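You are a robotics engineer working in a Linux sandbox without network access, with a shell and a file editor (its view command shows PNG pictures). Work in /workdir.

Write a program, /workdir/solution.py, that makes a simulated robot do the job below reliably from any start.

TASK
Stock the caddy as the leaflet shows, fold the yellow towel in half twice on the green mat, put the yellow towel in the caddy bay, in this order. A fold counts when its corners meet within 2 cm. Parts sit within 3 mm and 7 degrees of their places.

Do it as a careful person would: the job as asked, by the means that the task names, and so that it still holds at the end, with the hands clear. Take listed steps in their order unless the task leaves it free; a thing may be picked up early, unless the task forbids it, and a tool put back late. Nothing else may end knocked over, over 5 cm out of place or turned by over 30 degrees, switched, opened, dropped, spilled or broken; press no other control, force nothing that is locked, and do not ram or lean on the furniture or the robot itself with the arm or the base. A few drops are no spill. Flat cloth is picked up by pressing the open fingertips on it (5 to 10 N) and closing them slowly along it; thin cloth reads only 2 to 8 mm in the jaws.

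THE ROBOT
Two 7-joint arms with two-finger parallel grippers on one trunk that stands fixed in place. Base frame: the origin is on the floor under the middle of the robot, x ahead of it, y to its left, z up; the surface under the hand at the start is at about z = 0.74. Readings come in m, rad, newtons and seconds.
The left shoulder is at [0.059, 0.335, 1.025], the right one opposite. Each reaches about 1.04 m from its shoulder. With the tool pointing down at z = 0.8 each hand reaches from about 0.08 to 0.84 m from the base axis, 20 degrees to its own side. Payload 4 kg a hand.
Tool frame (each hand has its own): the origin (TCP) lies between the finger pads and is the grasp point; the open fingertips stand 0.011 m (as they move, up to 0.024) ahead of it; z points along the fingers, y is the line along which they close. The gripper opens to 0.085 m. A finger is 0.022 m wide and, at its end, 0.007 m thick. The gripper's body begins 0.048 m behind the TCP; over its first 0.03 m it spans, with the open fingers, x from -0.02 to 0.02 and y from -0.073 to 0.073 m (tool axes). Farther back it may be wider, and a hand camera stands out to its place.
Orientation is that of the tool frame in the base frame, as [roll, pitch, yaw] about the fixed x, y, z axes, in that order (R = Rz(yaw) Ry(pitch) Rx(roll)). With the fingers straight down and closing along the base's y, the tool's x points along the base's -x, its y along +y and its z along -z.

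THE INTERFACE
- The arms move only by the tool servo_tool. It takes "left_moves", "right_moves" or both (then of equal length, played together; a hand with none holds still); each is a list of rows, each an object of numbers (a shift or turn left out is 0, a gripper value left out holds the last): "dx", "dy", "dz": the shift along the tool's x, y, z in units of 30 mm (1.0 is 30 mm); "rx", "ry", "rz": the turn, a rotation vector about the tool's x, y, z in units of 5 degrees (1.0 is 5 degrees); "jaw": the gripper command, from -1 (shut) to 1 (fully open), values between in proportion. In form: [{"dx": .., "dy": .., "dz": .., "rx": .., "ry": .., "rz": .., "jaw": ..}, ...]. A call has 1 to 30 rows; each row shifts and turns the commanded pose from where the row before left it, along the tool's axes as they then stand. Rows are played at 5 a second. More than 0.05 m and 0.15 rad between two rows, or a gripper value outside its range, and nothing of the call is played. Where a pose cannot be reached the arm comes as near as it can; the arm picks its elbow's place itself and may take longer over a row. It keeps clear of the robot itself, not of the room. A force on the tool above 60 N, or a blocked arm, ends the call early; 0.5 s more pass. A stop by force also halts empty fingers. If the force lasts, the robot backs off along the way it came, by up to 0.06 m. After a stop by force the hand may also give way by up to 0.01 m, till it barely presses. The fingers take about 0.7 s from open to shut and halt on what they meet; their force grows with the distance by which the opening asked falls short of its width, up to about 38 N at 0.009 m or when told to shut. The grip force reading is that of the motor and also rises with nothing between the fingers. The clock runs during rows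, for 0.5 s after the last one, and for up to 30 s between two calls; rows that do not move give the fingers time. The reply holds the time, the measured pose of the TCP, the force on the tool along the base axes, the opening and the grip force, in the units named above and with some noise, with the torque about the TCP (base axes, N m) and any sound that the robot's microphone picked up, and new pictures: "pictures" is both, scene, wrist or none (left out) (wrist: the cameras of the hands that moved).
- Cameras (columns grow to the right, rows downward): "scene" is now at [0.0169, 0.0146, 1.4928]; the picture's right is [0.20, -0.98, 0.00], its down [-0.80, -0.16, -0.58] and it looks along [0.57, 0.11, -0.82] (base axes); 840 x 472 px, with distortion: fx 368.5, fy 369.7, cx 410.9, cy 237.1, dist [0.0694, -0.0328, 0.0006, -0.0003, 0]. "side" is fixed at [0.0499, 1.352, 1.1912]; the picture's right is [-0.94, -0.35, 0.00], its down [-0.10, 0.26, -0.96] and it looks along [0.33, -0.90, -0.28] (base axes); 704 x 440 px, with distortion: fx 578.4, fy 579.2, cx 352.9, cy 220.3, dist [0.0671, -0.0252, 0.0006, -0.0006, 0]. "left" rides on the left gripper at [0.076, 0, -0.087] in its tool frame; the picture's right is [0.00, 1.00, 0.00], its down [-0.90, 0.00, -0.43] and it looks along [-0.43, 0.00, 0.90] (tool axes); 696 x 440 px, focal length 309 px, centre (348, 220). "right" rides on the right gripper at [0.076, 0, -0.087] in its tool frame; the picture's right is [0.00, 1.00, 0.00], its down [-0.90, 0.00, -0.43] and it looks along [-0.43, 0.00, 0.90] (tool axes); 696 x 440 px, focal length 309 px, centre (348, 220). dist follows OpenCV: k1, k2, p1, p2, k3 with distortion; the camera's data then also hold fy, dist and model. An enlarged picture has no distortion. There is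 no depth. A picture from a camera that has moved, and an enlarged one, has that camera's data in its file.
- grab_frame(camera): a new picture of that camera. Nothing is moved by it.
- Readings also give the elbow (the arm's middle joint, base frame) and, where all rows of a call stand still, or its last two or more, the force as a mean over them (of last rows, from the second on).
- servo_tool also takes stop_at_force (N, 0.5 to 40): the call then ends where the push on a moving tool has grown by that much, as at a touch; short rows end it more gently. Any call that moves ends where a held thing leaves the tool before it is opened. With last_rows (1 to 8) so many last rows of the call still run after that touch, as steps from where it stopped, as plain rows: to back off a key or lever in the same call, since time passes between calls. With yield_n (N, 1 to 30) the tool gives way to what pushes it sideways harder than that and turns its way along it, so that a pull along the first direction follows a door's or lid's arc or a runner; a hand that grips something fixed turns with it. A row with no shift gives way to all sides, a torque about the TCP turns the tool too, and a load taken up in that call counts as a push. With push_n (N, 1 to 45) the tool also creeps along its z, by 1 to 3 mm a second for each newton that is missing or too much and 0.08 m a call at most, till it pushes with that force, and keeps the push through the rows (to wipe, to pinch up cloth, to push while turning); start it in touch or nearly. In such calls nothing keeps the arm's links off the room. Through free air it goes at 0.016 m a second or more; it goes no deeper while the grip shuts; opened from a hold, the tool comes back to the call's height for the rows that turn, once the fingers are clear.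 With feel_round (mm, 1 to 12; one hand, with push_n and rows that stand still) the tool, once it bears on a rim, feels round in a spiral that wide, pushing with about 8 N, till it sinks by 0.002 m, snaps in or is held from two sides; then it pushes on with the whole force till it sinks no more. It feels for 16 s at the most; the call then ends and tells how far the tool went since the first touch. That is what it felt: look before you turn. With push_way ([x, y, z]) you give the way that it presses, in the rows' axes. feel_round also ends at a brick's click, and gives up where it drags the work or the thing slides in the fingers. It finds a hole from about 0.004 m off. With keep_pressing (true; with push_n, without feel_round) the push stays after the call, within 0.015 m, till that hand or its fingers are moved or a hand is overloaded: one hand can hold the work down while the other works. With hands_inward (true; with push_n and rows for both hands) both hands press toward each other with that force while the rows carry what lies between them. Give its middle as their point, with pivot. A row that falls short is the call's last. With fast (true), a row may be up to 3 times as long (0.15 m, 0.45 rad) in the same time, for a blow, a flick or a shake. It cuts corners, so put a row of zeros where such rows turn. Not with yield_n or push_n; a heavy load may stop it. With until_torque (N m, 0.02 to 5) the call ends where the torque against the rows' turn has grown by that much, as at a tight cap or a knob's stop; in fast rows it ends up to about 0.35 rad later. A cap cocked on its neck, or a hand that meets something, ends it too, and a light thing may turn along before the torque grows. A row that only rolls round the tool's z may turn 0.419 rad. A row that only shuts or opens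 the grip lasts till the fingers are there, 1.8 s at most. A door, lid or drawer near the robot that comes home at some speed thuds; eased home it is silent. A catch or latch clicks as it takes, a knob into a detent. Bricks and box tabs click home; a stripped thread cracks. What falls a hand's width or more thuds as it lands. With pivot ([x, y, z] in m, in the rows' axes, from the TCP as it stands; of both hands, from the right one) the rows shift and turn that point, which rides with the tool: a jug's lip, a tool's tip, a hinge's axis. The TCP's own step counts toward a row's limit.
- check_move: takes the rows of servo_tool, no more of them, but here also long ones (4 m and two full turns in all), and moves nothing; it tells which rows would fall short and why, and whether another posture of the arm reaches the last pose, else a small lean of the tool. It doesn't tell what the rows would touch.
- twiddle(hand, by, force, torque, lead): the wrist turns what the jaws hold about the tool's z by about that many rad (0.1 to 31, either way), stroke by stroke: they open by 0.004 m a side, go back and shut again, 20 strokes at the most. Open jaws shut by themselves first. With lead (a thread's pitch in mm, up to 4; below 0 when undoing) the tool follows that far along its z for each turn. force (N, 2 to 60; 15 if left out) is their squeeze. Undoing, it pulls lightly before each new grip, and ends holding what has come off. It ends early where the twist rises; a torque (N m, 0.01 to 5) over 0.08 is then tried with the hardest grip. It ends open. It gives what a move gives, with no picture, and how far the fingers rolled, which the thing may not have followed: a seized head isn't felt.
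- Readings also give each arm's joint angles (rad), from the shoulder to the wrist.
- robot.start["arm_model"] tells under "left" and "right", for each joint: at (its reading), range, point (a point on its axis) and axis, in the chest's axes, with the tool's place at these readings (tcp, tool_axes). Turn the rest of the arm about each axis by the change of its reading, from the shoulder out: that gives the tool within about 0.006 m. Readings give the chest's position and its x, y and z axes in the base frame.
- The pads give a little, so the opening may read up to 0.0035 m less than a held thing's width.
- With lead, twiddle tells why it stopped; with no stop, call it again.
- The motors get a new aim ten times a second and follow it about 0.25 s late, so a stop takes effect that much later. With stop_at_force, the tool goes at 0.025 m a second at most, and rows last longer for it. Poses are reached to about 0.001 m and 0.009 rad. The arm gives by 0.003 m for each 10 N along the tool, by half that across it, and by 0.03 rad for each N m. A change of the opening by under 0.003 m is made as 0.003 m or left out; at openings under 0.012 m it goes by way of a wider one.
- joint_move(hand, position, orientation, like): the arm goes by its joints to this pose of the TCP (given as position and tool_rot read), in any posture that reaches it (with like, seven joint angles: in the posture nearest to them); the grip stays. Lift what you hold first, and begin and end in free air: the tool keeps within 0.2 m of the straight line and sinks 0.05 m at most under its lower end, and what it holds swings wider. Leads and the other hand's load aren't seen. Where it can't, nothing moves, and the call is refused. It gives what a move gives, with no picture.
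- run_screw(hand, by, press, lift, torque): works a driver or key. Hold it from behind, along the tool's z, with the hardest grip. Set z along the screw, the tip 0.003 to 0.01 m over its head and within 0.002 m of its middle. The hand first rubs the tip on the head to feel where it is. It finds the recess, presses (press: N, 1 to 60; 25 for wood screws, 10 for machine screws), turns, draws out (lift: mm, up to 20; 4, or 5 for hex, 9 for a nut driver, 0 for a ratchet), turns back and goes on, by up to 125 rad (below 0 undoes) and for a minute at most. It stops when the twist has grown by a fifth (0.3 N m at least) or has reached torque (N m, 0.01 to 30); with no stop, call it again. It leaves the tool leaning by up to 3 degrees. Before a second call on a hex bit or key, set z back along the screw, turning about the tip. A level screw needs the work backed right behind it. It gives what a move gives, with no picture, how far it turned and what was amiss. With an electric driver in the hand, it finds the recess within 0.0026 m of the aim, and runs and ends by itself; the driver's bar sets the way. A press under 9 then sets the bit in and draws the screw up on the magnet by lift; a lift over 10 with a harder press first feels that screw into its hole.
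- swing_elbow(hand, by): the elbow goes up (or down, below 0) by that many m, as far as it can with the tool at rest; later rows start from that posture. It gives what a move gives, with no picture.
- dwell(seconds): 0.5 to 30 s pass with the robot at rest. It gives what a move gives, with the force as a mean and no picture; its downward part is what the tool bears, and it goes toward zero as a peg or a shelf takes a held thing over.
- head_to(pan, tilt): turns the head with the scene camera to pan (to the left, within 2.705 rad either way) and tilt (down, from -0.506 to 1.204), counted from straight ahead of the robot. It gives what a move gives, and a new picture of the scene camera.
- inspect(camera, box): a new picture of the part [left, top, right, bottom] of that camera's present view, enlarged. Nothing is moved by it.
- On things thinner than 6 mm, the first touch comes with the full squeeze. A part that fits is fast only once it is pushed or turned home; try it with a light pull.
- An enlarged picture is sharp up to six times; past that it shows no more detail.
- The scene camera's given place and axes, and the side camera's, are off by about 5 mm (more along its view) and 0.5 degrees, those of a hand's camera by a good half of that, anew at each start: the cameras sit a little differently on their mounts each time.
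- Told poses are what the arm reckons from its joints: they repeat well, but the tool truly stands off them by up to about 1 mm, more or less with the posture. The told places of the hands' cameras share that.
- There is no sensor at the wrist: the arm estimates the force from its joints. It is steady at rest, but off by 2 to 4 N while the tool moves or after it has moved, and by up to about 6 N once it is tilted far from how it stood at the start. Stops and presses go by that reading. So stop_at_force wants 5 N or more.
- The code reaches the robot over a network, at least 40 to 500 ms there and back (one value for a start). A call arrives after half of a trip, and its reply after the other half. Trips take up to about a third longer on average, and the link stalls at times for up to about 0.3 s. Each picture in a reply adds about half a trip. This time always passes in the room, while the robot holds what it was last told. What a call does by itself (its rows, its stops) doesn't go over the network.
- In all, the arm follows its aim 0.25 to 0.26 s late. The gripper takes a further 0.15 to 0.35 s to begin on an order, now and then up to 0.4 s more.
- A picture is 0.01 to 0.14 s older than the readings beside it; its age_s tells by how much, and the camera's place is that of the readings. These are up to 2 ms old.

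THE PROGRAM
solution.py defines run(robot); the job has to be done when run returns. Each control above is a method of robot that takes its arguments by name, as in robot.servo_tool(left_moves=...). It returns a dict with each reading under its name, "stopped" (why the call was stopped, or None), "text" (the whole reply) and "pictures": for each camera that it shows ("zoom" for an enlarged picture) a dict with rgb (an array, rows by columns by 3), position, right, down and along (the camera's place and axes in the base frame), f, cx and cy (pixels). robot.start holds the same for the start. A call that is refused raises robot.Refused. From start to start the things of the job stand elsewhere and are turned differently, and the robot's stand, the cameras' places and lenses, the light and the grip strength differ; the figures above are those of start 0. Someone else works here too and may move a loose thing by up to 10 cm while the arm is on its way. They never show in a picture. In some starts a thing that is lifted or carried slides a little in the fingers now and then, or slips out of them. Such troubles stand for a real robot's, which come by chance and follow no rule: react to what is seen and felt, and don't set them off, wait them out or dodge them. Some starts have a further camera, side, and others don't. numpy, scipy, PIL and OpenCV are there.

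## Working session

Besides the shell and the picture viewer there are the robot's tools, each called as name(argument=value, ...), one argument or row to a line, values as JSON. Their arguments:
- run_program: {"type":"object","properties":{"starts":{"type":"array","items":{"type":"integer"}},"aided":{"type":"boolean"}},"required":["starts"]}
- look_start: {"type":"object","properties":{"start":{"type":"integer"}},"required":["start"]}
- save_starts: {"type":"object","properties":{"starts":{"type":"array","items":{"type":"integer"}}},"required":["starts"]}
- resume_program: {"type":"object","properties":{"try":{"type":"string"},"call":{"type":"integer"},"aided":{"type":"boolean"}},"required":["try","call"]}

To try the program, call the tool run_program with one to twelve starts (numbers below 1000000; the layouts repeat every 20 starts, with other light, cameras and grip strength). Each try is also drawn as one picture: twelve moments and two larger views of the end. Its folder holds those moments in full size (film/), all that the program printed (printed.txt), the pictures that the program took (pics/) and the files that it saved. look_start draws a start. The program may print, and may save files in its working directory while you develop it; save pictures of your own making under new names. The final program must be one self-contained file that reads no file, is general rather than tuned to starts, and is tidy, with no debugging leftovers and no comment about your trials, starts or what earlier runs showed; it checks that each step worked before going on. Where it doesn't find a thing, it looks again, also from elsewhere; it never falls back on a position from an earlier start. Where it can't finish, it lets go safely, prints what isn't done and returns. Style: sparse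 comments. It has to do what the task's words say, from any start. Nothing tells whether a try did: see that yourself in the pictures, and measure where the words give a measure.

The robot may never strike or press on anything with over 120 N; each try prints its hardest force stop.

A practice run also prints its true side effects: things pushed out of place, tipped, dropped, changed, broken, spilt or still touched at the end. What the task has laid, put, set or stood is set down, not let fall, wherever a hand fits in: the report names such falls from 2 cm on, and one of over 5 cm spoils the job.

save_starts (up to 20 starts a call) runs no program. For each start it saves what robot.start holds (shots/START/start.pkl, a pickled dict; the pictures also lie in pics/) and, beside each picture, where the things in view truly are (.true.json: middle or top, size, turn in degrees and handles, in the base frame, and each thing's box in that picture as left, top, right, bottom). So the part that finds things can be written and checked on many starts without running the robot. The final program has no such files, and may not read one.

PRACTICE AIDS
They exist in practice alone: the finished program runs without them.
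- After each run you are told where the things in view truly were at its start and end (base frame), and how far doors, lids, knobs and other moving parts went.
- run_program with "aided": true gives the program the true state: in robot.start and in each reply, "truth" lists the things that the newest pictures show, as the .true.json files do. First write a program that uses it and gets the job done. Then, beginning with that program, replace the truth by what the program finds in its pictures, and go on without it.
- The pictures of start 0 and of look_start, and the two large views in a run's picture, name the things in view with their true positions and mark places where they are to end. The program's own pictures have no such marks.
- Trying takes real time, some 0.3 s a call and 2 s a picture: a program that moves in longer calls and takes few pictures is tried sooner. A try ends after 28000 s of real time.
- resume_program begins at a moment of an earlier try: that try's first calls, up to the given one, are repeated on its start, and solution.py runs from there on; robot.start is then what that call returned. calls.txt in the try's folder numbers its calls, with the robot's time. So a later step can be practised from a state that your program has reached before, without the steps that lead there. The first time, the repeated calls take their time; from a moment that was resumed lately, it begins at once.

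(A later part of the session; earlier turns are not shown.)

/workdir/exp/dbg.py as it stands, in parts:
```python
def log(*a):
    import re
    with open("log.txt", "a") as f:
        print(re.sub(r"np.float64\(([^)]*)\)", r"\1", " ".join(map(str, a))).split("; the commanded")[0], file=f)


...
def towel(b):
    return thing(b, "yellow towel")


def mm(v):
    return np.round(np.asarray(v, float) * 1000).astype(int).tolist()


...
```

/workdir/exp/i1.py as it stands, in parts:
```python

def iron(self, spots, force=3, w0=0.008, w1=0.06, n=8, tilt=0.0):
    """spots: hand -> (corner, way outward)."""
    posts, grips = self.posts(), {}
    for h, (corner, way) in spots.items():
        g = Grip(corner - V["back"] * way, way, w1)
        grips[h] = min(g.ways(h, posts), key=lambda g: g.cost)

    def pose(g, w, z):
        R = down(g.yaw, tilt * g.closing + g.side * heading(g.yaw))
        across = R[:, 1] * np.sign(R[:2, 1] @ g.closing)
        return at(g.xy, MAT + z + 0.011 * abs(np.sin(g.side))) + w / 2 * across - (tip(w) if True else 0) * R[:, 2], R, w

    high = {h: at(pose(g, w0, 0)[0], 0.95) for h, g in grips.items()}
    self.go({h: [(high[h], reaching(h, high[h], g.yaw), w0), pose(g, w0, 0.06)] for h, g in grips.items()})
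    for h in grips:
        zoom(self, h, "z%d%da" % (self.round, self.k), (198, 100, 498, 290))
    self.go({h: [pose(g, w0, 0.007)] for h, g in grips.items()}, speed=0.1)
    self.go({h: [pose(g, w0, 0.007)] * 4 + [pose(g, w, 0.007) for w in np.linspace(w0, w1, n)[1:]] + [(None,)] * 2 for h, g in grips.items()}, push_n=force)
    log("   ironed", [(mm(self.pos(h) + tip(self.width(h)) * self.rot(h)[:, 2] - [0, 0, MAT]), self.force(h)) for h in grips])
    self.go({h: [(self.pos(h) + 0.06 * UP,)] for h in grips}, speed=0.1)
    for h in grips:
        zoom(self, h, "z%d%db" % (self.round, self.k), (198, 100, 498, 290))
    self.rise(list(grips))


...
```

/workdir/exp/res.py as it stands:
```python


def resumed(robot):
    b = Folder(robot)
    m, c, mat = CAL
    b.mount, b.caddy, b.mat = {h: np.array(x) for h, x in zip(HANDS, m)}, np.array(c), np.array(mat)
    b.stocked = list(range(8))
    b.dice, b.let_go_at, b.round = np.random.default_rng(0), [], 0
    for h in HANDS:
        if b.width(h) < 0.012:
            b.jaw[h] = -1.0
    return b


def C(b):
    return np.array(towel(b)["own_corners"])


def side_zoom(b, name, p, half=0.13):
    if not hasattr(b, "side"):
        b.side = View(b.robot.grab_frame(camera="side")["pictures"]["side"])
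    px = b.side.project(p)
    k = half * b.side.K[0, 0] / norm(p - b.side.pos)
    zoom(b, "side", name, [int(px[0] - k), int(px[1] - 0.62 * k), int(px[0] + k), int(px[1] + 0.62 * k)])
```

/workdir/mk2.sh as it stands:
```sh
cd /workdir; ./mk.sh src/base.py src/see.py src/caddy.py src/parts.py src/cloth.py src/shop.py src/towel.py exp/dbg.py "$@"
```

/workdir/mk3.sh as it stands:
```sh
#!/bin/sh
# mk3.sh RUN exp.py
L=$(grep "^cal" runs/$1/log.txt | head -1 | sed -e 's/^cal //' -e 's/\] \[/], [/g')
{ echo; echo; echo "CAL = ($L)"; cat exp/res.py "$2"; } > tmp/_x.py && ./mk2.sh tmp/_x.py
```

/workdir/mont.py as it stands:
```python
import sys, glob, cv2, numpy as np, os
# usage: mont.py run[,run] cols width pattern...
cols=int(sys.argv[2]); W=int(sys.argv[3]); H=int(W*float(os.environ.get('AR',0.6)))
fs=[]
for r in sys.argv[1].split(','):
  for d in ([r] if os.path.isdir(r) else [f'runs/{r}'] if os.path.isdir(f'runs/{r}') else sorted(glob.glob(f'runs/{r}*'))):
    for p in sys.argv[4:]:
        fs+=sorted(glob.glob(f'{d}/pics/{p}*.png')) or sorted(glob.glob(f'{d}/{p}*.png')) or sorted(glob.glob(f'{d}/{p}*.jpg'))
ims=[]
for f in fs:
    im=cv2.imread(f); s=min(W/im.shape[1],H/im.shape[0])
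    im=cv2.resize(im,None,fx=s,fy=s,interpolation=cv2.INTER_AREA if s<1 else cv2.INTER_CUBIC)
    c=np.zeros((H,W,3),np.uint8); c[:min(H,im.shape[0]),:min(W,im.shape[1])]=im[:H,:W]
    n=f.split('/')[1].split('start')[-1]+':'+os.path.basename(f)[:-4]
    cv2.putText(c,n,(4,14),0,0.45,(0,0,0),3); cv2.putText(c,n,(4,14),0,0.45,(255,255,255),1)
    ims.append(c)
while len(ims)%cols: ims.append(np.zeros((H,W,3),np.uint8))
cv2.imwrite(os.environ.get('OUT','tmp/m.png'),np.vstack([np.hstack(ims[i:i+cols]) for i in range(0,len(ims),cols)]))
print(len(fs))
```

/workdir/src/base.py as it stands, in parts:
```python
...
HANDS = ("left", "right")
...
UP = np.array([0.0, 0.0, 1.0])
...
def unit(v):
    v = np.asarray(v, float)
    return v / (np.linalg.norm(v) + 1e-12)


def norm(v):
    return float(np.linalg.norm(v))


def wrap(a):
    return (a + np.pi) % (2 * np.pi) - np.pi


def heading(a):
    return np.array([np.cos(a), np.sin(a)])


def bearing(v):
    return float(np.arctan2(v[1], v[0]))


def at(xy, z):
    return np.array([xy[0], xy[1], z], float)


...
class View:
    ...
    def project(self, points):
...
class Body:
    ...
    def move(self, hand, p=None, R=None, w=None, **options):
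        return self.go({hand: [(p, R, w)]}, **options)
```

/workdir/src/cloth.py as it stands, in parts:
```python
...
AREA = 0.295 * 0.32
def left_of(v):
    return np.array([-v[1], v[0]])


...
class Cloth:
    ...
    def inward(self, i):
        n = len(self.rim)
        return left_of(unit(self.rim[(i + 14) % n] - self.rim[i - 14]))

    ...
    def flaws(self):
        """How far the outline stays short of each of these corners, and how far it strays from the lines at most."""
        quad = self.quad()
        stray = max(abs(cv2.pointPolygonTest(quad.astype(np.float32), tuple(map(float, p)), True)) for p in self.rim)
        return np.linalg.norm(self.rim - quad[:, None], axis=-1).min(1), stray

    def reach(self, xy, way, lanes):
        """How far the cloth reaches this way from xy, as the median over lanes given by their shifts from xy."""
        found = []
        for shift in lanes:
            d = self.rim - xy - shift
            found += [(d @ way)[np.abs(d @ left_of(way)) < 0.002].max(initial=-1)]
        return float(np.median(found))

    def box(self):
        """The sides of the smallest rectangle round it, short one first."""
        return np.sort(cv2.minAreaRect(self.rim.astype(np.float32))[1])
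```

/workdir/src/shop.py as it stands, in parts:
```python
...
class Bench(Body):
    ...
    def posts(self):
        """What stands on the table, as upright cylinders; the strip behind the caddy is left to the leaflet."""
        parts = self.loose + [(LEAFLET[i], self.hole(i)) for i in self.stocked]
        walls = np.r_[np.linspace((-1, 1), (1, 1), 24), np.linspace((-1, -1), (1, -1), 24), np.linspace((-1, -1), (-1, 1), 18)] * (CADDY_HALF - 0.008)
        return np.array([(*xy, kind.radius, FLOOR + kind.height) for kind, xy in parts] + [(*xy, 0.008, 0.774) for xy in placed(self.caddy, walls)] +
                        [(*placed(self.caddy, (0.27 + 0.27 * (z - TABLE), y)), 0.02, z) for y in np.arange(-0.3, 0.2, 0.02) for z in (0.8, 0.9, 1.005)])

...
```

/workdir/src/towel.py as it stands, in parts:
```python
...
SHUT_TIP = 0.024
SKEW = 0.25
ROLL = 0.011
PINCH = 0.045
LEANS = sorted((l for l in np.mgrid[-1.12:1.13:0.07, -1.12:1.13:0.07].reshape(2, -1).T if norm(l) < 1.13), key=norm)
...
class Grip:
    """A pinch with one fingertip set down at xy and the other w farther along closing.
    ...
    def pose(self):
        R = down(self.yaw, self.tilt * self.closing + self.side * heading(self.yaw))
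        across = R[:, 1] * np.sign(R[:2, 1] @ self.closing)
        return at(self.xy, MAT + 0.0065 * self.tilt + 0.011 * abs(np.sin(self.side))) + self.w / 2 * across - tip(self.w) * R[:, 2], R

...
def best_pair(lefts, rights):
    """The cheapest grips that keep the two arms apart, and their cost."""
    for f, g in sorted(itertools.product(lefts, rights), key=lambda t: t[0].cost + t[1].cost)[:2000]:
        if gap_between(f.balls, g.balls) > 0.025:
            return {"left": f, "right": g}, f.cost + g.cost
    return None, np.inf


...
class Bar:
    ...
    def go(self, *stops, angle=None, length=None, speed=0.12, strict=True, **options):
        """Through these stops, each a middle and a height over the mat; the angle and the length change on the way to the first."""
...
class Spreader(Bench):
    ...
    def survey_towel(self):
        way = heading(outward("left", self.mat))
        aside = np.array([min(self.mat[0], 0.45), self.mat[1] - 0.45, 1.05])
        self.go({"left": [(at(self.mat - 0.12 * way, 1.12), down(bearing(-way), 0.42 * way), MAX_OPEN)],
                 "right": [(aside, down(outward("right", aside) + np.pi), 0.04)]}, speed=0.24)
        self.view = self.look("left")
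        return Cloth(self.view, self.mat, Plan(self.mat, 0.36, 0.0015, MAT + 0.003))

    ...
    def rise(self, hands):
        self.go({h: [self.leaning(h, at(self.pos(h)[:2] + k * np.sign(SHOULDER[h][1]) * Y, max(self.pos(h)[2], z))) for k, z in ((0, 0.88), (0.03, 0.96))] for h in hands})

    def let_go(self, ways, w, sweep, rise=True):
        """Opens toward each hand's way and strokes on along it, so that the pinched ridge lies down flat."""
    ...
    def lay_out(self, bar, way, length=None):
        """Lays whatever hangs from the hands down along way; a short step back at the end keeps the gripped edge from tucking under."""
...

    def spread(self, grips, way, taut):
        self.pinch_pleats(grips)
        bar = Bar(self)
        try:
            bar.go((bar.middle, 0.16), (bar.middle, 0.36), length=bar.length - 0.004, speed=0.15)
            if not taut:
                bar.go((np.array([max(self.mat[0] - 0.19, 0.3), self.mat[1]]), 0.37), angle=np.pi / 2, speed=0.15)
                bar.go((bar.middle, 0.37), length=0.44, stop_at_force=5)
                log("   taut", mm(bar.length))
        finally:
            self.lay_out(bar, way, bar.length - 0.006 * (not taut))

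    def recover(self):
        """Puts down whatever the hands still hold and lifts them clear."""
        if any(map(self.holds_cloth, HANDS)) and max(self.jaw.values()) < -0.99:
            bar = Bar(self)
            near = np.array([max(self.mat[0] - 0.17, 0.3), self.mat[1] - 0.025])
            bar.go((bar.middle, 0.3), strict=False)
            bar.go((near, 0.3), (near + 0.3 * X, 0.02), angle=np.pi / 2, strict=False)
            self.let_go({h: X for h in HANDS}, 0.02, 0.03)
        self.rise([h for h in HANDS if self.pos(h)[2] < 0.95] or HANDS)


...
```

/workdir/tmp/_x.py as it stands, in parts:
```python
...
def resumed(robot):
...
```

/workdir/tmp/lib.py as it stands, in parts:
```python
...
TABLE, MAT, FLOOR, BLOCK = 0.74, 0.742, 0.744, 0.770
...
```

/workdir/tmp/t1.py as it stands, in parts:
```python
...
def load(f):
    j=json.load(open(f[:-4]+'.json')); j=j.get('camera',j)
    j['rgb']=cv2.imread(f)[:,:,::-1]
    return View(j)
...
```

```bash
cd /workdir && cp src/towel.py src/towel_v060.py.bak && cp src/towel_v055.py.bak src/towel.py && python3 - <<'EOF'
import re
s=open('src/towel.py').read()
a=s.index("    def iron(self"); b=s.index("    def recover(self")
s=s[:a]+'''    def comb(self, lanes, tilt=0.3, height=0.0035):
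        """Skims a fingertip outward over these points of the rim, which turns down whatever a grip has left standing."""
        path = []
        for xy, out in lanes:
            ways = Grip(xy + 0.02 * out, out, 0.06, tilt).ways("left", self.posts())
            if ways:
                p, R = min(ways, key=lambda g: g.cost).pose()
                start = p - at(0.075 * out, 0)
                self.move("left", start + 0.05 * UP, R, 0.06, spin=1.2)
                self.go({"left": [(start + height * UP,), (None,), (p + height * UP,), (p + 0.05 * UP,)]}, speed=0.07)

'''+s[b:]
s=s.replace('''        self.creases = list(zip(self.let_go_at, strokes))\n''','')
s=s.replace('''        along = heading(bar.angle)
        strokes = [np.array([abs(g.closing @ left_of(along)), -g.closing @ along]) for g in grips.values()]
''','')
s=s.replace('''    def lay_out(self, bar, length=None):
        """Lays whatever hangs from the hands down away from the robot, so that its free edge ends up within easy reach."""
        start = np.array([max(self.mat[0] - 0.23, 0.28), self.mat[1] - 0.015])
''','''    def lay_out(self, bar, way=X, length=None):
        """Lays whatever hangs from the hands down along way."""
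        start = np.array([max(self.mat[0] - 0.23, 0.28) + 0.345 * (way[0] < 0), self.mat[1] - 0.015])
''').replace('''(start + 0.26 * X, 0.07), (start + 0.32 * X, 0.02), (start + 0.335 * X, 0.006), strict=False)
        self.let_go({h: X for h in HANDS}, 0.016, 0.03)''','''(start + 0.26 * way, 0.07), (start + 0.32 * way, 0.02), (start + 0.335 * way, 0.006), strict=False)
        self.let_go({h: way for h in HANDS}, 0.016, 0.03)''').replace("def spread(self, grips, taut):","def spread(self, grips, way, taut):").replace("self.lay_out(bar, bar.length - 0.006 * (not taut))","self.lay_out(bar, way, bar.length - 0.006 * (not taut))")
open('src/towel.py','w').write(s)
EOF
cat >> exp/dbg.py <<'EOF'


def state(b, tag, cloth=None):
    """Per true corner: where it is, how far it is drawn in from the outline's ideal corner, and its height."""
    cloth = cloth or b.survey_towel()
    t = towel(b)
    quad, (short, stray) = cloth.quad(), cloth.flaws()
    out = []
    for k in np.argsort([wrap(bearing(q - cloth.centre)) for q in quad]):
        q = quad[k]
        name = "nf"[int(q[0] > cloth.centre[0])] + "rl"[int(q[1] > cloth.centre[1])]
        if t:
            c = np.array(t["own_corners"])
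            i = np.argmin(np.linalg.norm(c[:, :2] - q, axis=1))
            out.append("%s%d r%d z%d s%d" % (name, i, mm(norm(c[i, :2] - q)), mm(c[i, 2] - MAT), mm(min(short[k], 1))))
    log("  *", tag, "%.2f" % (cloth.area / AREA), mm(cloth.box()), "stray", mm(stray), " | ".join(out))
    return cloth


def corner_pics(b, tag, cloth):
    ims = []
    for q in sorted(cloth.quad(), key=lambda q: wrap(bearing(q - cloth.centre))):
        px = b.view.project(at(q + 0.02 * unit(cloth.centre - q), MAT))
        x, y = int(np.clip(px[0], 60, 630)), int(np.clip(px[1], 40, 400))
        ims.append(cv2.resize(b.robot.inspect(camera="left", box=[x - 58, y - 37, x + 58, y + 37])["pictures"]["zoom"]["rgb"][:, :, ::-1], (420, 268), interpolation=cv2.INTER_AREA))
    cv2.imwrite(tag + ".jpg", np.hstack(ims))
EOF
cat > exp/q2.py <<'EOF'


def regrip(b, cloth, far, diagonal):
    quad = sorted(cloth.quad(), key=lambda q: q[0])
    ends = sorted(quad[2:] if far else quad[:2], key=lambda q: -q[1])
    way = -X if far else X
    ways = []
    for h, q in zip(HANDS, ends):
        i = np.argmax(cloth.rim @ unit(q - cloth.centre))
        ways.append(tip_grips(cloth, i, cloth.inward(i) if diagonal else way, 0.3, False, h, b.posts()))
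    grips, cost = best_pair(*ways)
    log("grips", cost, [(round(bearing(g.closing), 2), g.side) for g in grips.values()])
    b.spread(grips, way, True)


def combed(b, cloth, tilts):
    quad = sorted(cloth.quad(), key=lambda q: wrap(bearing(q - cloth.centre)))
    for q, tilt in zip(quad, tilts):
        b.comb([(q, unit(q - cloth.centre))], tilt)
    b.rise(["left"])


def run(robot):
    b = resumed(robot)
    cloth = state(b, "start")
    for n, (far, diagonal) in enumerate(((0, 1), (0, 1), (1, 1), (1, 0))):
        try:
            regrip(b, cloth, far, diagonal)
        except Lost:
            log("lost")
            b.recover()
        cloth = state(b, "laid %d %d" % (far, diagonal))
        corner_pics(b, "c%d0" % n, cloth)
        combed(b, cloth, (0.3, 0.3, 0.3, 0.3))
        cloth = state(b, "combed")
        corner_pics(b, "c%d1" % n, cloth)
        log(b.state["clock"])
EOF
./mk3.sh 055_start6 exp/q2.py
```

```text
(no output)
```

resume_program(
  try="055_start6",
  call=46,
  aided=true,
)

```text
start 6: the program crashed; ended at 130 s after 22 calls; force stops 0; side effects: none; picture: runs/062_start6/film.png
truly, at the start (base frame, m): mix oil bottle middle [0.484, -0.225, 0.789], turned 4.0 degrees; mix oil bottle middle [0.43, -0.312, 0.789], turned -73.0 degrees; fuel stabilizer bottle middle [0.51, -0.312, 0.796], turned -76.0 degrees; grease jar middle [0.656, -0.226, 0.769], turned 61.0 degrees; plug socket middle [0.626, -0.304, 0.771], turned 137.0 degrees; long spark plug middle [0.36, -0.232, 0.787], turned 0.0 degrees; long spark plug middle [0.36, -0.28, 0.787], turned 0.0 degrees; tire gauge middle [0.36, -0.328, 0.808], turned 0.0 degrees; yellow towel middle [0.538, 0.258, 0.764], its own corners [[0.508, 0.277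, 0.743], [0.517, 0.155, 0.777], [0.472, 0.218, 0.779], [0.624, 0.315, 0.743]], 24% lying open; green mat top [0.5, 0.285, 0.742], turned -90.0 degrees; caddy bay top [0.419, -0.06, 0.744], turned -90.0 degrees; tractor caddy middle [0.475, -0.06, 0.757], turned -90.0 degrees
truly, at the end (base frame, m): mix oil bottle middle [0.484, -0.225, 0.789], turned 4.0 degrees; mix oil bottle middle [0.43, -0.312, 0.789], turned -73.0 degrees; fuel stabilizer bottle middle [0.51, -0.312, 0.796], turned -76.0 degrees; grease jar middle [0.656, -0.226, 0.769], turned 61.0 degrees; plug socket middle [0.626, -0.304, 0.771], turned 137.0 degrees; long spark plug middle [0.36, -0.232, 0.787], turned 0.0 degrees; long spark plug middle [0.36, -0.28, 0.787], turned 0.0 degrees; tire gauge middle [0.36, -0.328, 0.808], turned 0.0 degrees; yellow towel middle [0.49, 0.279, 0.744], its own corners [[0.632, 0.129, 0.755], [0.655, 0.413, 0.743], [0.341, 0.436, 0.743], [0.327, 0.146, 0.755]], 98% lying open; green mat top [0.5, 0.285, 0.742], turned -90.0 degrees; caddy bay top [0.419, -0.06, 0.744], turned -90.0 degrees; tractor caddy middle [0.475, -0.06, 0.757], turned -90.0 degrees; leaflet middle [0.829, -0.175, 0.873], turned -82.0 degrees
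Traceback (most recent call last):
  File "solution.py", line 1581, in run
    combed(b, cloth, (0.3, 0.3, 0.3, 0.3))
    ~~~~~~^^^^^^^^^^^^^^^^^^^^^^^^^^^^^^^^
  File "solution.py", line 1566, in combed
    b.comb([(q, unit(q - cloth.centre))], tilt)
    ~~~~~~^^^^^^^^^^^^^^^^^^^^^^^^^^^^^^^^^^^^^
  File "solution.py", line 1174, in comb
    self.move("left", start + 0.05 * UP, R, 0.06, spin=1.2)
    ~~~~~~~~~^^^^^^^^^^^^^^^^^^^^^^^^^^^^^^^^^^^^^^^^^^^^^^
  File "solution.py", line 263, in move
    return self.go({hand: [(p, R, w)]}, **options)
           ~~~~~~~^^^^^^^^^^^^^^^^^^^^^^^^^^^^^^^^
  File "solution.py", line 260, in go
    return self.play(self.rows(paths, speed, spin), **options)
           ~~~~~~~~~^^^^^^^^^^^^^^^^^^^^^^^^^^^^^^^^^^^^^^^^^^
  File "solution.py", line 252, in play
    reply = self.note(self.robot.servo_tool(**call, **options))
                      ~~~~~~~~~~~~~~~~~~~~~^^^^^^^^^^^^^^^^^^^
Refused: row 1 steps farther than a row can; nothing moved
```

```bash
cd /workdir && cat runs/062_start6/log.txt; sed -i 's/R, 0.06, spin=1.2)/R, 0.06)/' src/towel.py; AR=0.16 python3 mont.py 062 1 1680 c0
```

```text
  * start 1.04 [303, 329] stray 8 nr3 r8 z5 s7 | fr0 r17 z12 s11 | fl1 r7 z1 s8 | nl2 r7 z1 s4
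grips 0.032271085442121504 [(-0.85, 0.0), (0.72, 0.0)]
   down [1.3, 3.2] [1.0, 3.4] [0.0, 0.0]
   pinched [0.002, 0.0]
lost
  * laid 0 1 1.04 [303, 330] stray 8 nr3 r17 z13 s12 | fr0 r18 z13 s11 | fl1 r7 z1 s8 | nl2 r8 z1 s6
1
```

View /workdir/tmp/m.png

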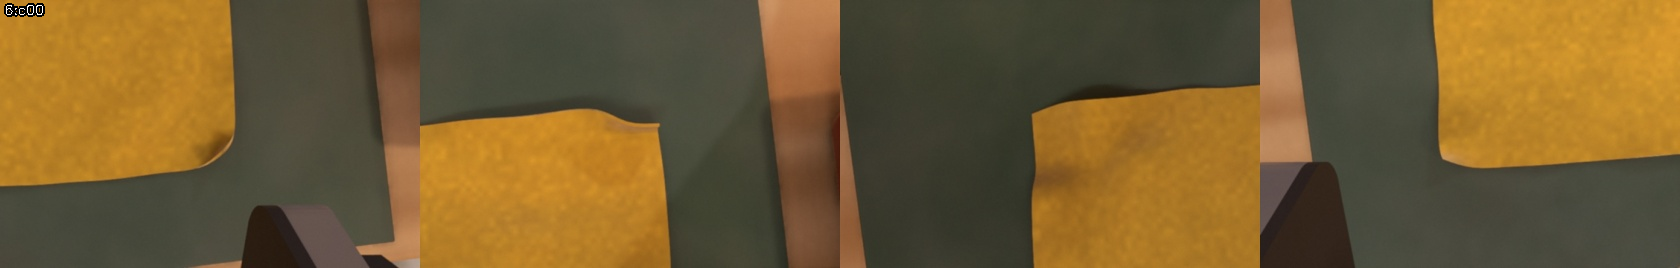

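```bash
cd /workdir && python3 - <<'EOF'
s=open('src/towel.py').read()
s=s.replace("grip = Grip(None, heading(bearing(closing) + off), 0.042, 0.0 if on_top else 0.06)","grip = Grip(None, heading(bearing(closing) + off), BITE, 0.0 if on_top else 0.05)")
s=s.replace("SKEW = 0.25\n","SKEW = 0.25\nBITE = 0.05\n")
open('src/towel.py','w').write(s)
s=open('exp/q2.py').read()
s=s.replace('''    cloth = state(b, "start")
''','''    cloth = state(b, "start")
    combed(b, cloth, (0.3, 0.3, 0.3, 0.3))
    cloth = state(b, "combed")
''').replace("((0, 1), (0, 1), (1, 1), (1, 0))","((0, 1), (0, 1), (1, 1))")
open('exp/q2.py','w').write(s)
EOF
./mk3.sh 055_start6 exp/q2.py
```

```text
(no output)
```

resume_program(
  try="055_start6",
  call=46,
  aided=true,
)

```text
start 6: the program ran to its end; ended at 312 s after 109 calls; force stops 0; side effects: none; picture: runs/063_start6/film.png
truly, at the start (base frame, m): mix oil bottle middle [0.484, -0.225, 0.789], turned 4.0 degrees; mix oil bottle middle [0.43, -0.312, 0.789], turned -73.0 degrees; fuel stabilizer bottle middle [0.51, -0.312, 0.796], turned -76.0 degrees; grease jar middle [0.656, -0.226, 0.769], turned 61.0 degrees; plug socket middle [0.626, -0.304, 0.771], turned 137.0 degrees; long spark plug middle [0.36, -0.232, 0.787], turned 0.0 degrees; long spark plug middle [0.36, -0.28, 0.787], turned 0.0 degrees; tire gauge middle [0.36, -0.328, 0.808], turned 0.0 degrees; yellow towel middle [0.538, 0.258, 0.764], its own corners [[0.508, 0.277, 0.743], [0.517, 0.155, 0.777], [0.472, 0.218, 0.779], [0.624, 0.315, 0.743]], 24% lying open; green mat top [0.5, 0.285, 0.742], turned -90.0 degrees; caddy bay top [0.419, -0.06, 0.744], turned -90.0 degrees; tractor caddy middle [0.475, -0.06, 0.757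], turned -90.0 degrees
truly, at the end (base frame, m): mix oil bottle middle [0.484, -0.225, 0.789], turned 4.0 degrees; mix oil bottle middle [0.43, -0.312, 0.789], turned -73.0 degrees; fuel stabilizer bottle middle [0.51, -0.312, 0.796], turned -76.0 degrees; grease jar middle [0.656, -0.226, 0.769], turned 61.0 degrees; plug socket middle [0.626, -0.304, 0.771], turned 137.0 degrees; long spark plug middle [0.36, -0.232, 0.787], turned 0.0 degrees; long spark plug middle [0.36, -0.28, 0.787], turned 0.0 degrees; tire gauge middle [0.36, -0.328, 0.808], turned 0.0 degrees; yellow towel middle [0.324, 0.251, 0.715], its own corners [[0.466, 0.125, 0.753], [0.437, 0.408, 0.757], [0.265, 0.375, 0.605], [0.29, 0.113, 0.64]], 63% lying open; green mat top [0.5, 0.285, 0.742], turned -90.0 degrees; caddy bay top [0.408, -0.089, 0.744], turned -83.0 degrees; tractor caddy middle [0.464, -0.082, 0.757], turned -83.0 degrees; leaflet middle [0.829, -0.175, 0.873], turned -82.0 degrees
```

```bash
cd /workdir; cat runs/063_start6/log.txt; AR=0.16 python3 mont.py 063 1 1680 c0 c1 c2 c3
```

```text
  * start 1.04 [303, 329] stray 8 nr3 r8 z5 s7 | fr0 r17 z12 s11 | fl1 r7 z1 s8 | nl2 r7 z1 s4
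  * combed 1.02 [303, 330] stray 8 nr3 r6 z6 s6 | fr0 r8 z10 s4 | fl1 r8 z1 s12 | nl2 r8 z1 s4
grips 0.030550803299438416 [(-0.89, 0.0), (0.72, 0.0)]
   down [0.6, 0.9] [4.1, 4.0] [0.0, 0.0]
   pinched [0.0028, 0.0028]
  * laid 0 1 0.94 [303, 325] stray 29 nr0 r6 z1 s5 | fr3 r20 z2 s1 | fl2 r35 z10 s10 | nl1 r8 z6 s7
  * combed 0.92 [303, 318] stray 39 nr0 r7 z1 s8 | fr3 r14 z3 s4 | fl2 r51 z7 s6 | nl1 r8 z3 s8
193.3
grips 0.14334729075987984 [(-0.64, 0.0), (1.08, -0.1)]
   down [0.3, 3.2] [4.1, 2.3] [0.0, -0.1]
   pinched [0.0024, 0.0]
lost
  * laid 0 1 0.91 [298, 319] stray 35 nr0 r13 z1 s16 | fr3 r13 z3 s3 | fl2 r47 z7 s5 | nl1 r27 z1 s18
  * combed 0.89 [295, 315] stray 33 nr0 r11 z1 s10 | fr3 r20 z3 s3 | fl2 r42 z6 s6 | nl1 r24 z1 s8
245.8
grips 0.22563440450646727 [(-2.56, 0.0), (2.39, -0.2)]
   down [0.9, 3.2] [4.9, 4.3] [0.0, -0.2]
   pinched [0.0032, 0.0044]
  * laid 1 1 0.65 [234, 297] stray 12 nr3 r13 z-71 s12 | fr0 r23 z9 s19 | fl1 r24 z14 s17 | nl2 r37 z-93 s4
  * combed 0.60 [205, 302] stray 28 nr3 r26 z-102 s37 | fr0 r15 z11 s10 | fl1 r12 z15 s10 | nl2 r21 z-137 s5
310.5
6
```

View /workdir/tmp/m.png

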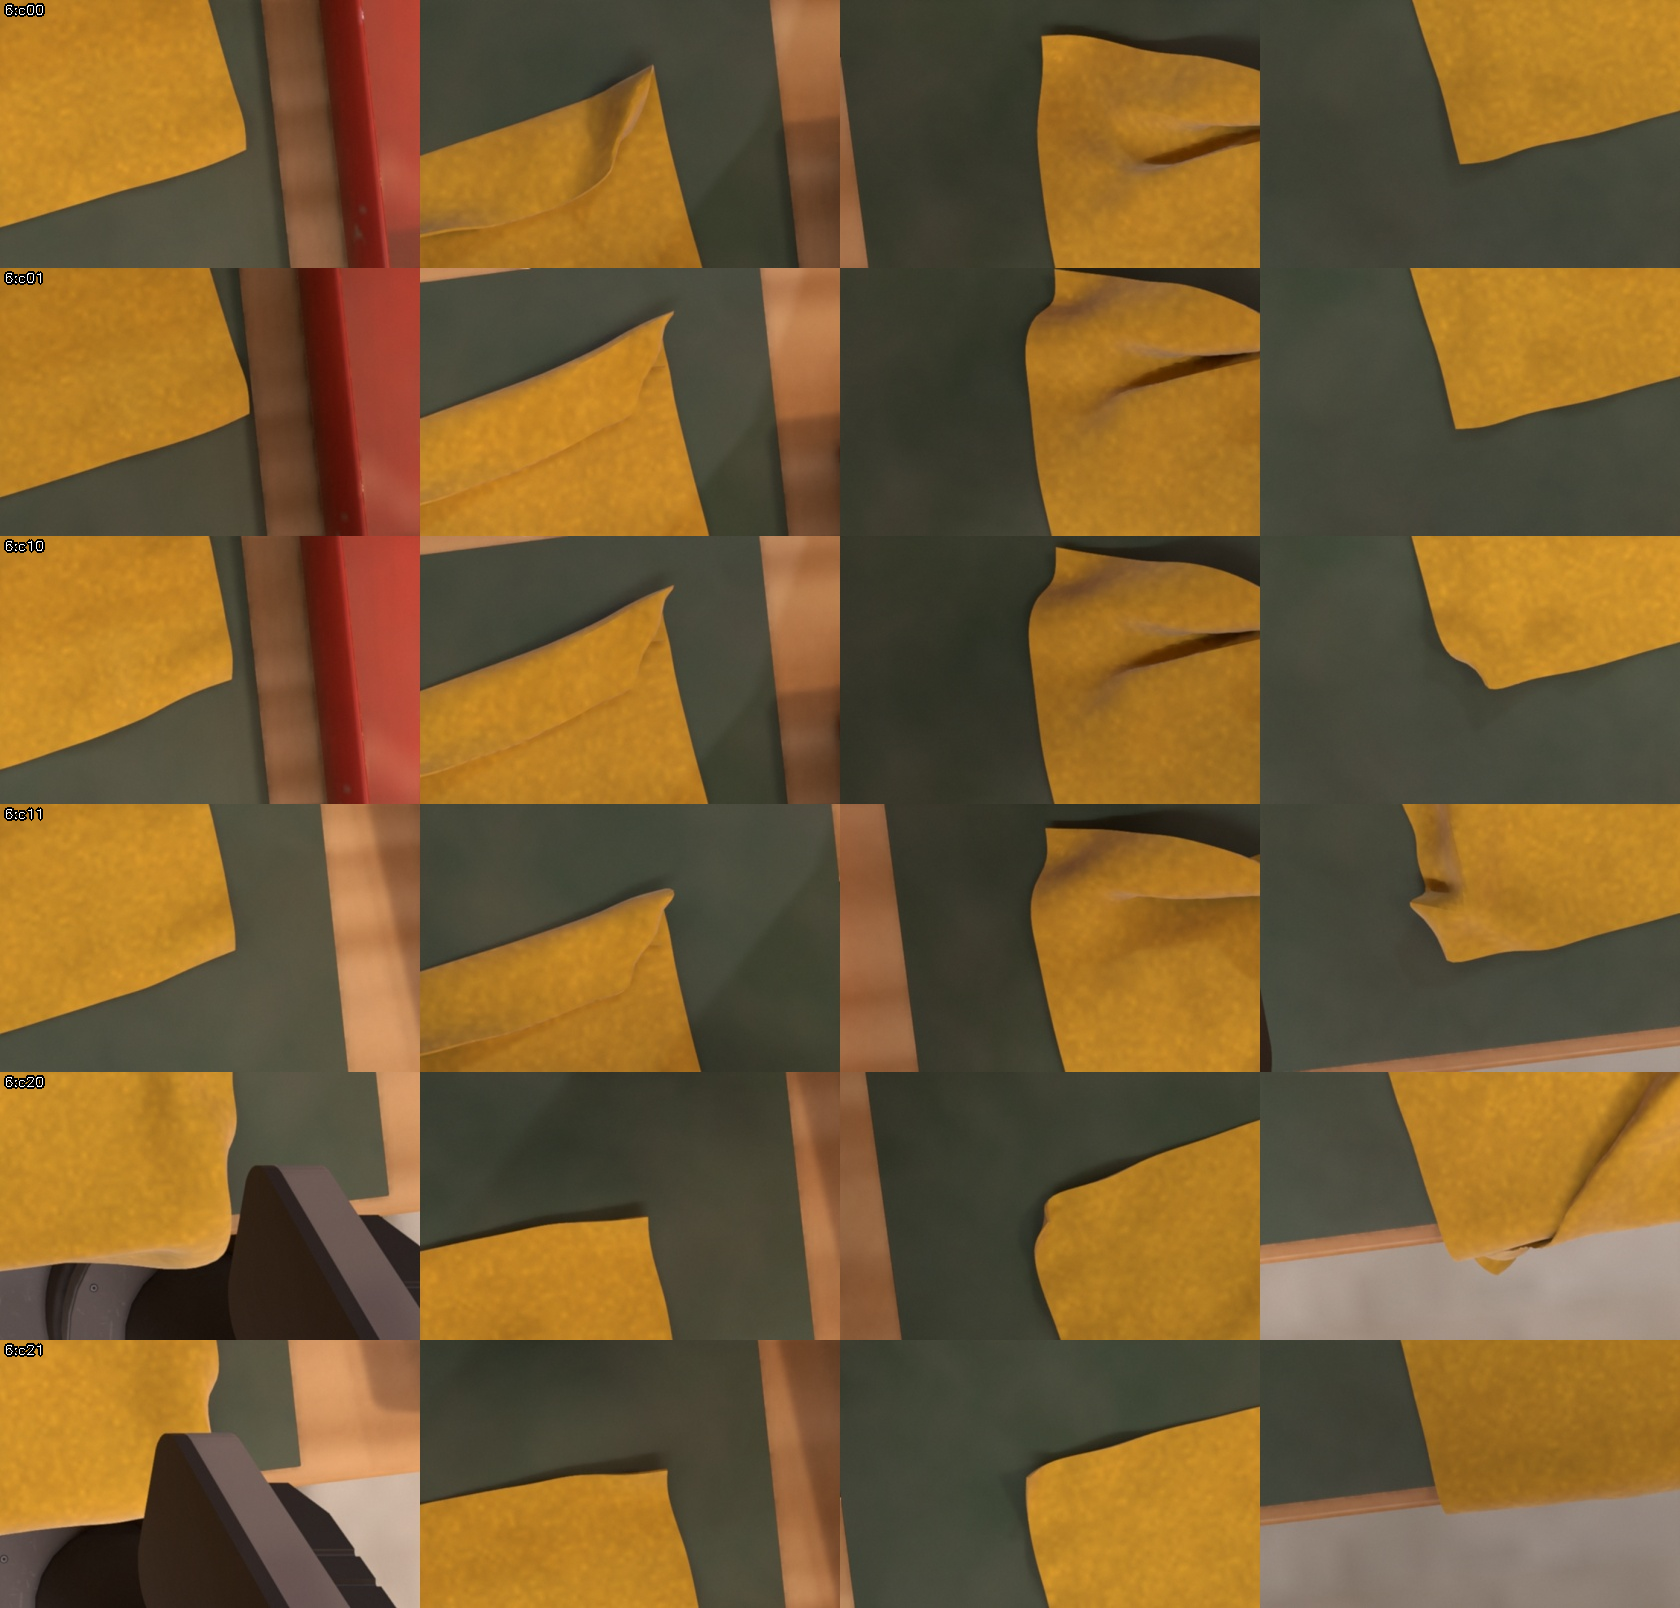

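```bash
cd /workdir && cat > tmp/big.py <<'EOF'
import sys,cv2,numpy as np
run=sys.argv[1]; cols=int(sys.argv[2]); ims=[]
for t in sys.argv[3:]:
    s,i=t.split(':')
    im=cv2.imread(f'runs/{run}_start{s}/it{int(i):02d}.jpg')[20:-20,20:-20]
    g=im.astype(np.float32)
    l=g.mean(-1,keepdims=True); m=cv2.GaussianBlur(l,(0,0),6)[...,None]
    im=np.clip(g*(1+1.5*(l-m)/(m+10)),0,255).astype(np.uint8)
    im=cv2.resize(im,(460,460),interpolation=cv2.INTER_CUBIC)
    cv2.putText(im,t,(4,16),0,0.6,(255,255,255),2); ims.append(im)
while len(ims)%cols: ims.append(ims[0]*0)
cv2.imwrite('tmp/m.png',np.vstack([np.hstack(ims[i:i+cols]) for i in range(0,len(ims),cols)]))
EOF
python3 tmp/big.py 055 4 0:5 0:7 4:3 4:4 4:5 8:5 8:6 8:7 11:4 11:8 5:5 10:2 10:3 2:3 7:3 9:6
```

```text
(no output)
```

View /workdir/tmp/m.png

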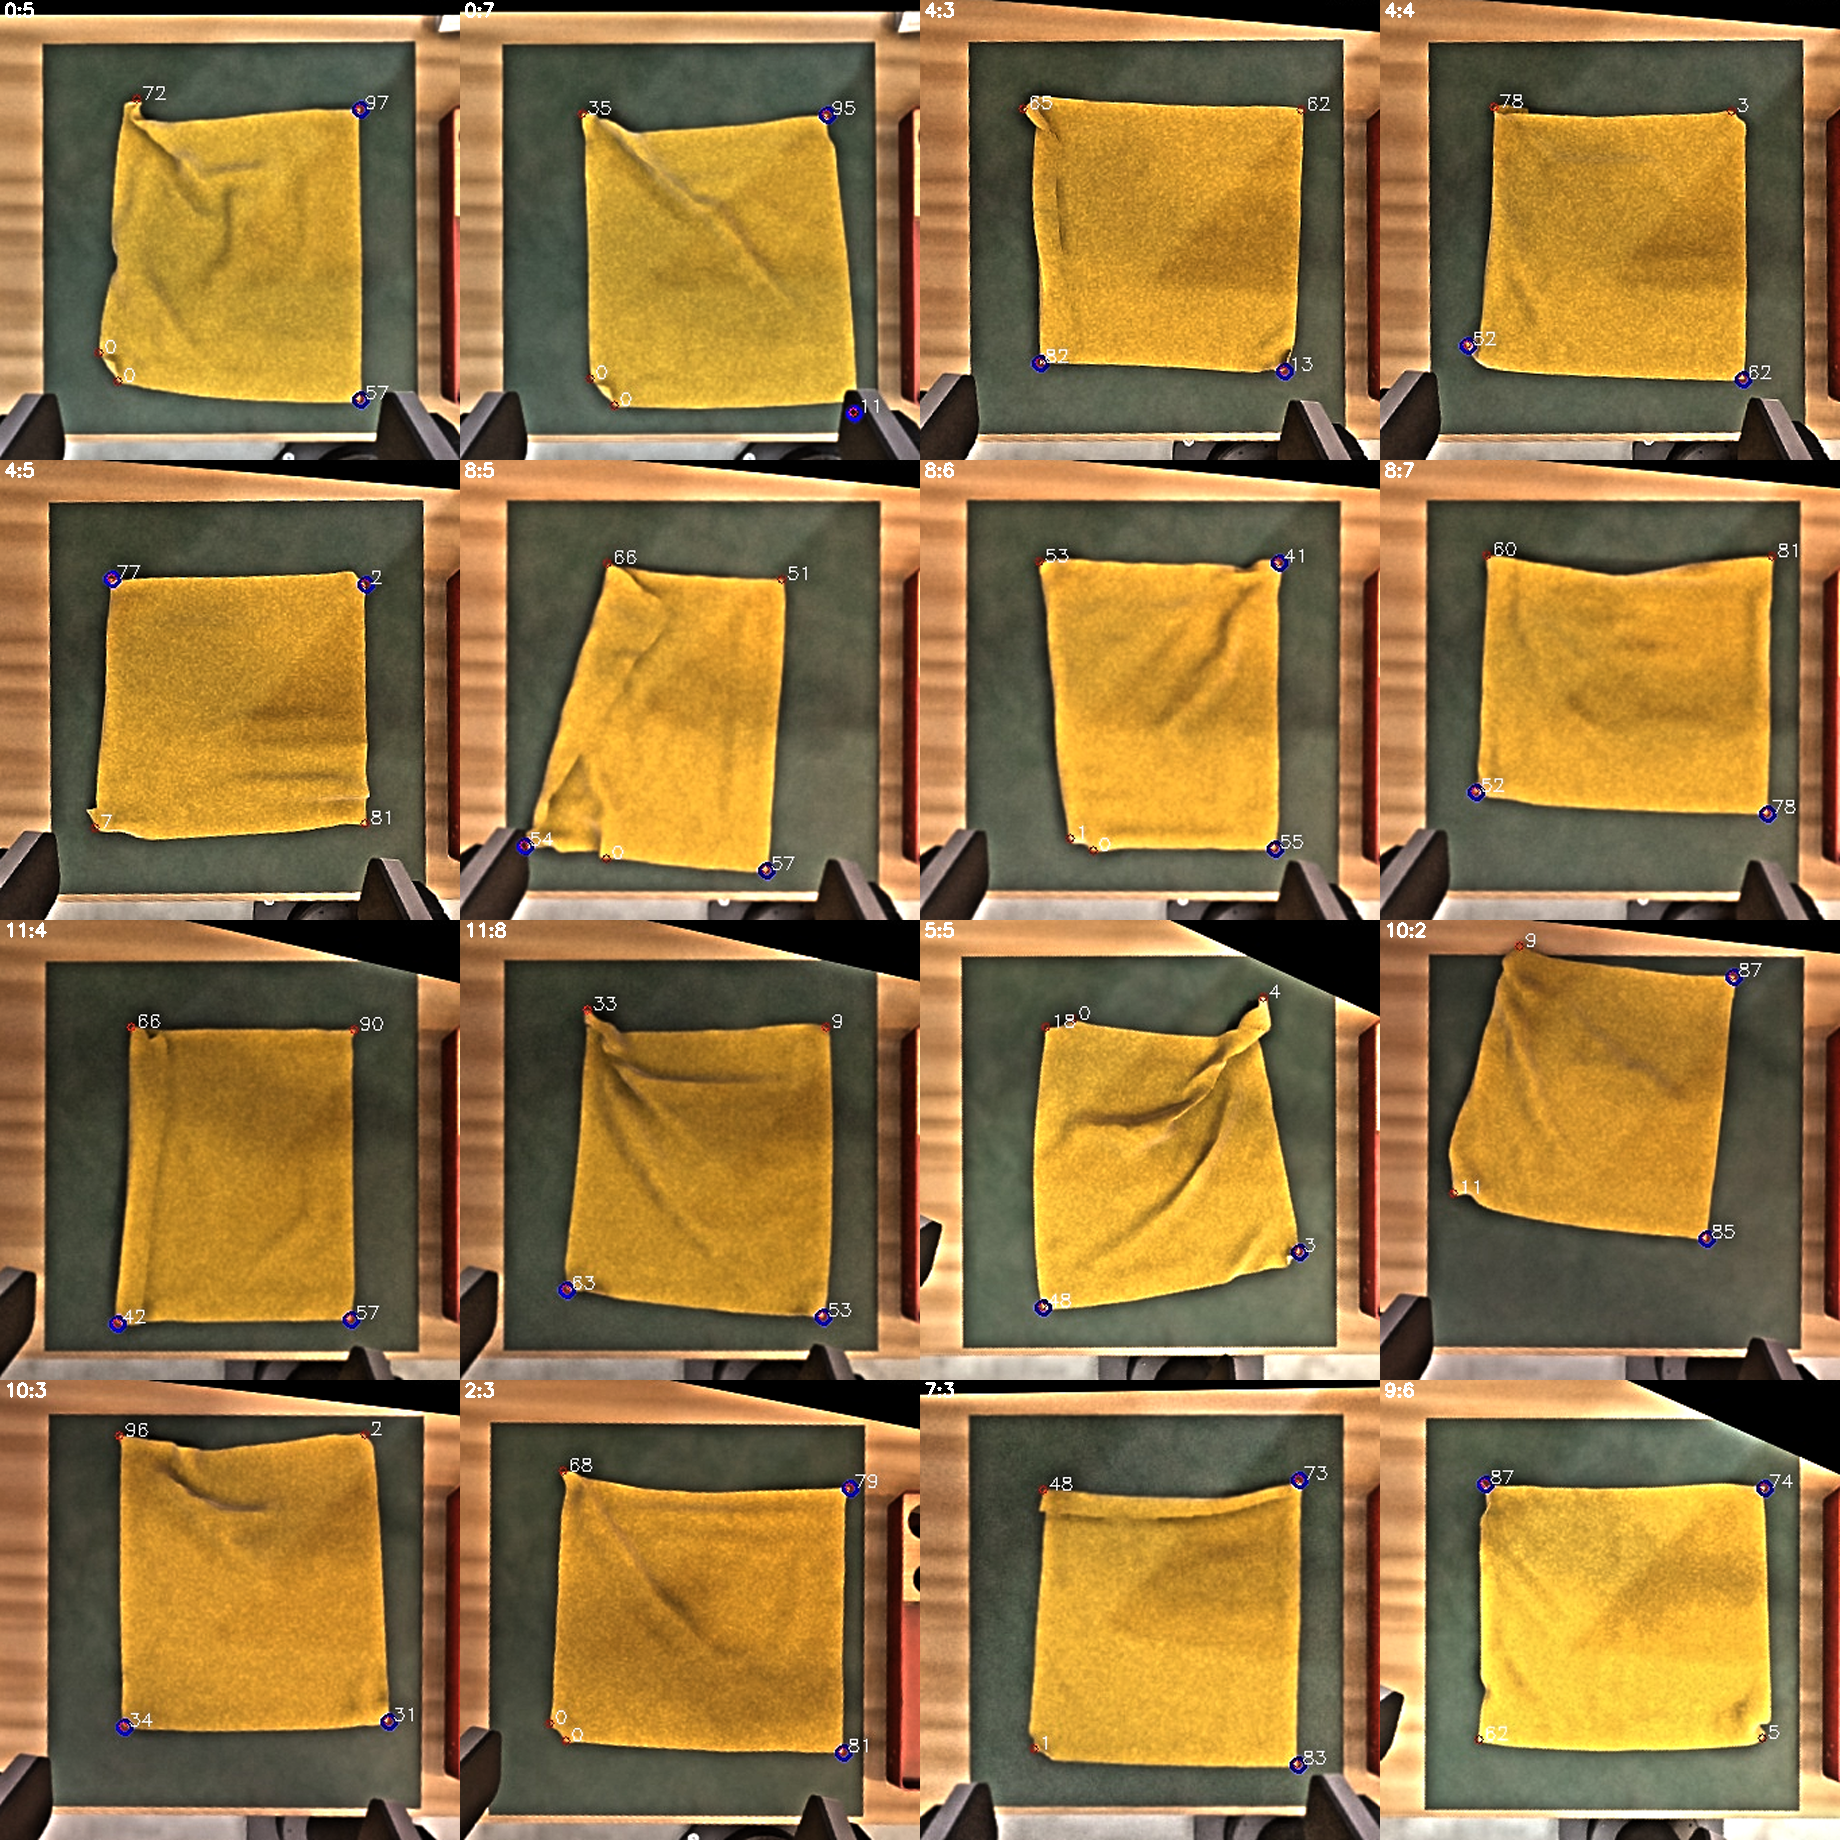

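```bash
cd /workdir && python3 - <<'EOF'
import json,glob
for s in range(20):
    f=glob.glob(f'shots/{s}/**/*scene*.true.json',recursive=True)[0]
    t=json.load(open(f)); t=t if isinstance(t,list) else t.get('things',t)
    for x in t:
        if x['name']=='green mat': print(s,[x[k] for k in x if k in('top','centre','middle')], end='; ')
EOF
echo; cut -c1-150 runs/063_start6/calls.txt | sed -n '46,95p'
```

```text
0 [[0.6, 0.335, 0.742]]; 1 [[0.65, 0.235, 0.742]]; 3 [[0.5, 0.285, 0.742]]; 4 [[0.55, 0.285, 0.742]]; 5 [[0.5, 0.135, 0.742]]; 6 [[0.5, 0.285, 0.742]]; 7 [[0.5, 0.335, 0.742]]; 8 [[0.55, 0.285, 0.742]]; 9 [[0.5, 0.135, 0.742]]; 10 [[0.45, 0.285, 0.742]]; 11 [[0.5, 0.235, 0.742]]; 12 [[0.55, 0.185, 0.742]]; 13 [[0.6, 0.285, 0.742]]; 14 [[0.55, 0.185, 0.742]]; 15 [[0.5, 0.235, 0.742]]; 16 [[0.6, 0.285, 0.742]]; 17 [[0.6, 0.285, 0.742]]; 18 [[0.5, 0.185, 0.742]]; 19 [[0.5, 0.235, 0.742]]; 
46 96.6 s grab_frame
47 97.5 s servo_tool
48 97.7 s grab_frame
49 100.5 s servo_tool
50 104.2 s servo_tool
51 108.0 s servo_tool
52 111.7 s servo_tool
53 115.4 s servo_tool
54 119.0 s servo_tool
55 122.9 s servo_tool
56 126.5 s servo_tool
57 128.2 s servo_tool
58 131.2 s servo_tool
59 131.3 s grab_frame
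60 135.8 s servo_tool
61 135.9 s grab_frame
62 136.1 s grab_frame
63 137.8 s servo_tool
64 140.2 s servo_tool
65 143.1 s servo_tool
66 146.7 s servo_tool
67 147.5 s servo_tool
68 149.9 s servo_tool
69 155.5 s servo_tool
70 157.0 s servo_tool
71 159.4 s servo_tool
72 161.0 s servo_tool
73 165.2 s servo_tool
74 165.3 s grab_frame
75 165.6 s inspect
76 165.8 s inspect
77 166.1 s inspect
78 166.3 s inspect
79 170.0 s servo_tool
80 173.8 s servo_tool
81 177.4 s servo_tool
82 181.1 s servo_tool
83 184.7 s servo_tool
84 188.4 s servo_tool
85 190.0 s servo_tool
86 193.3 s servo_tool
87 193.4 s grab_frame
88 193.7 s inspect
89 193.9 s inspect
90 194.2 s inspect
91 194.4 s inspect
92 198.3 s servo_tool
93 198.4 s grab_frame
94 198.7 s grab_frame
95 200.2 s servo_tool
```

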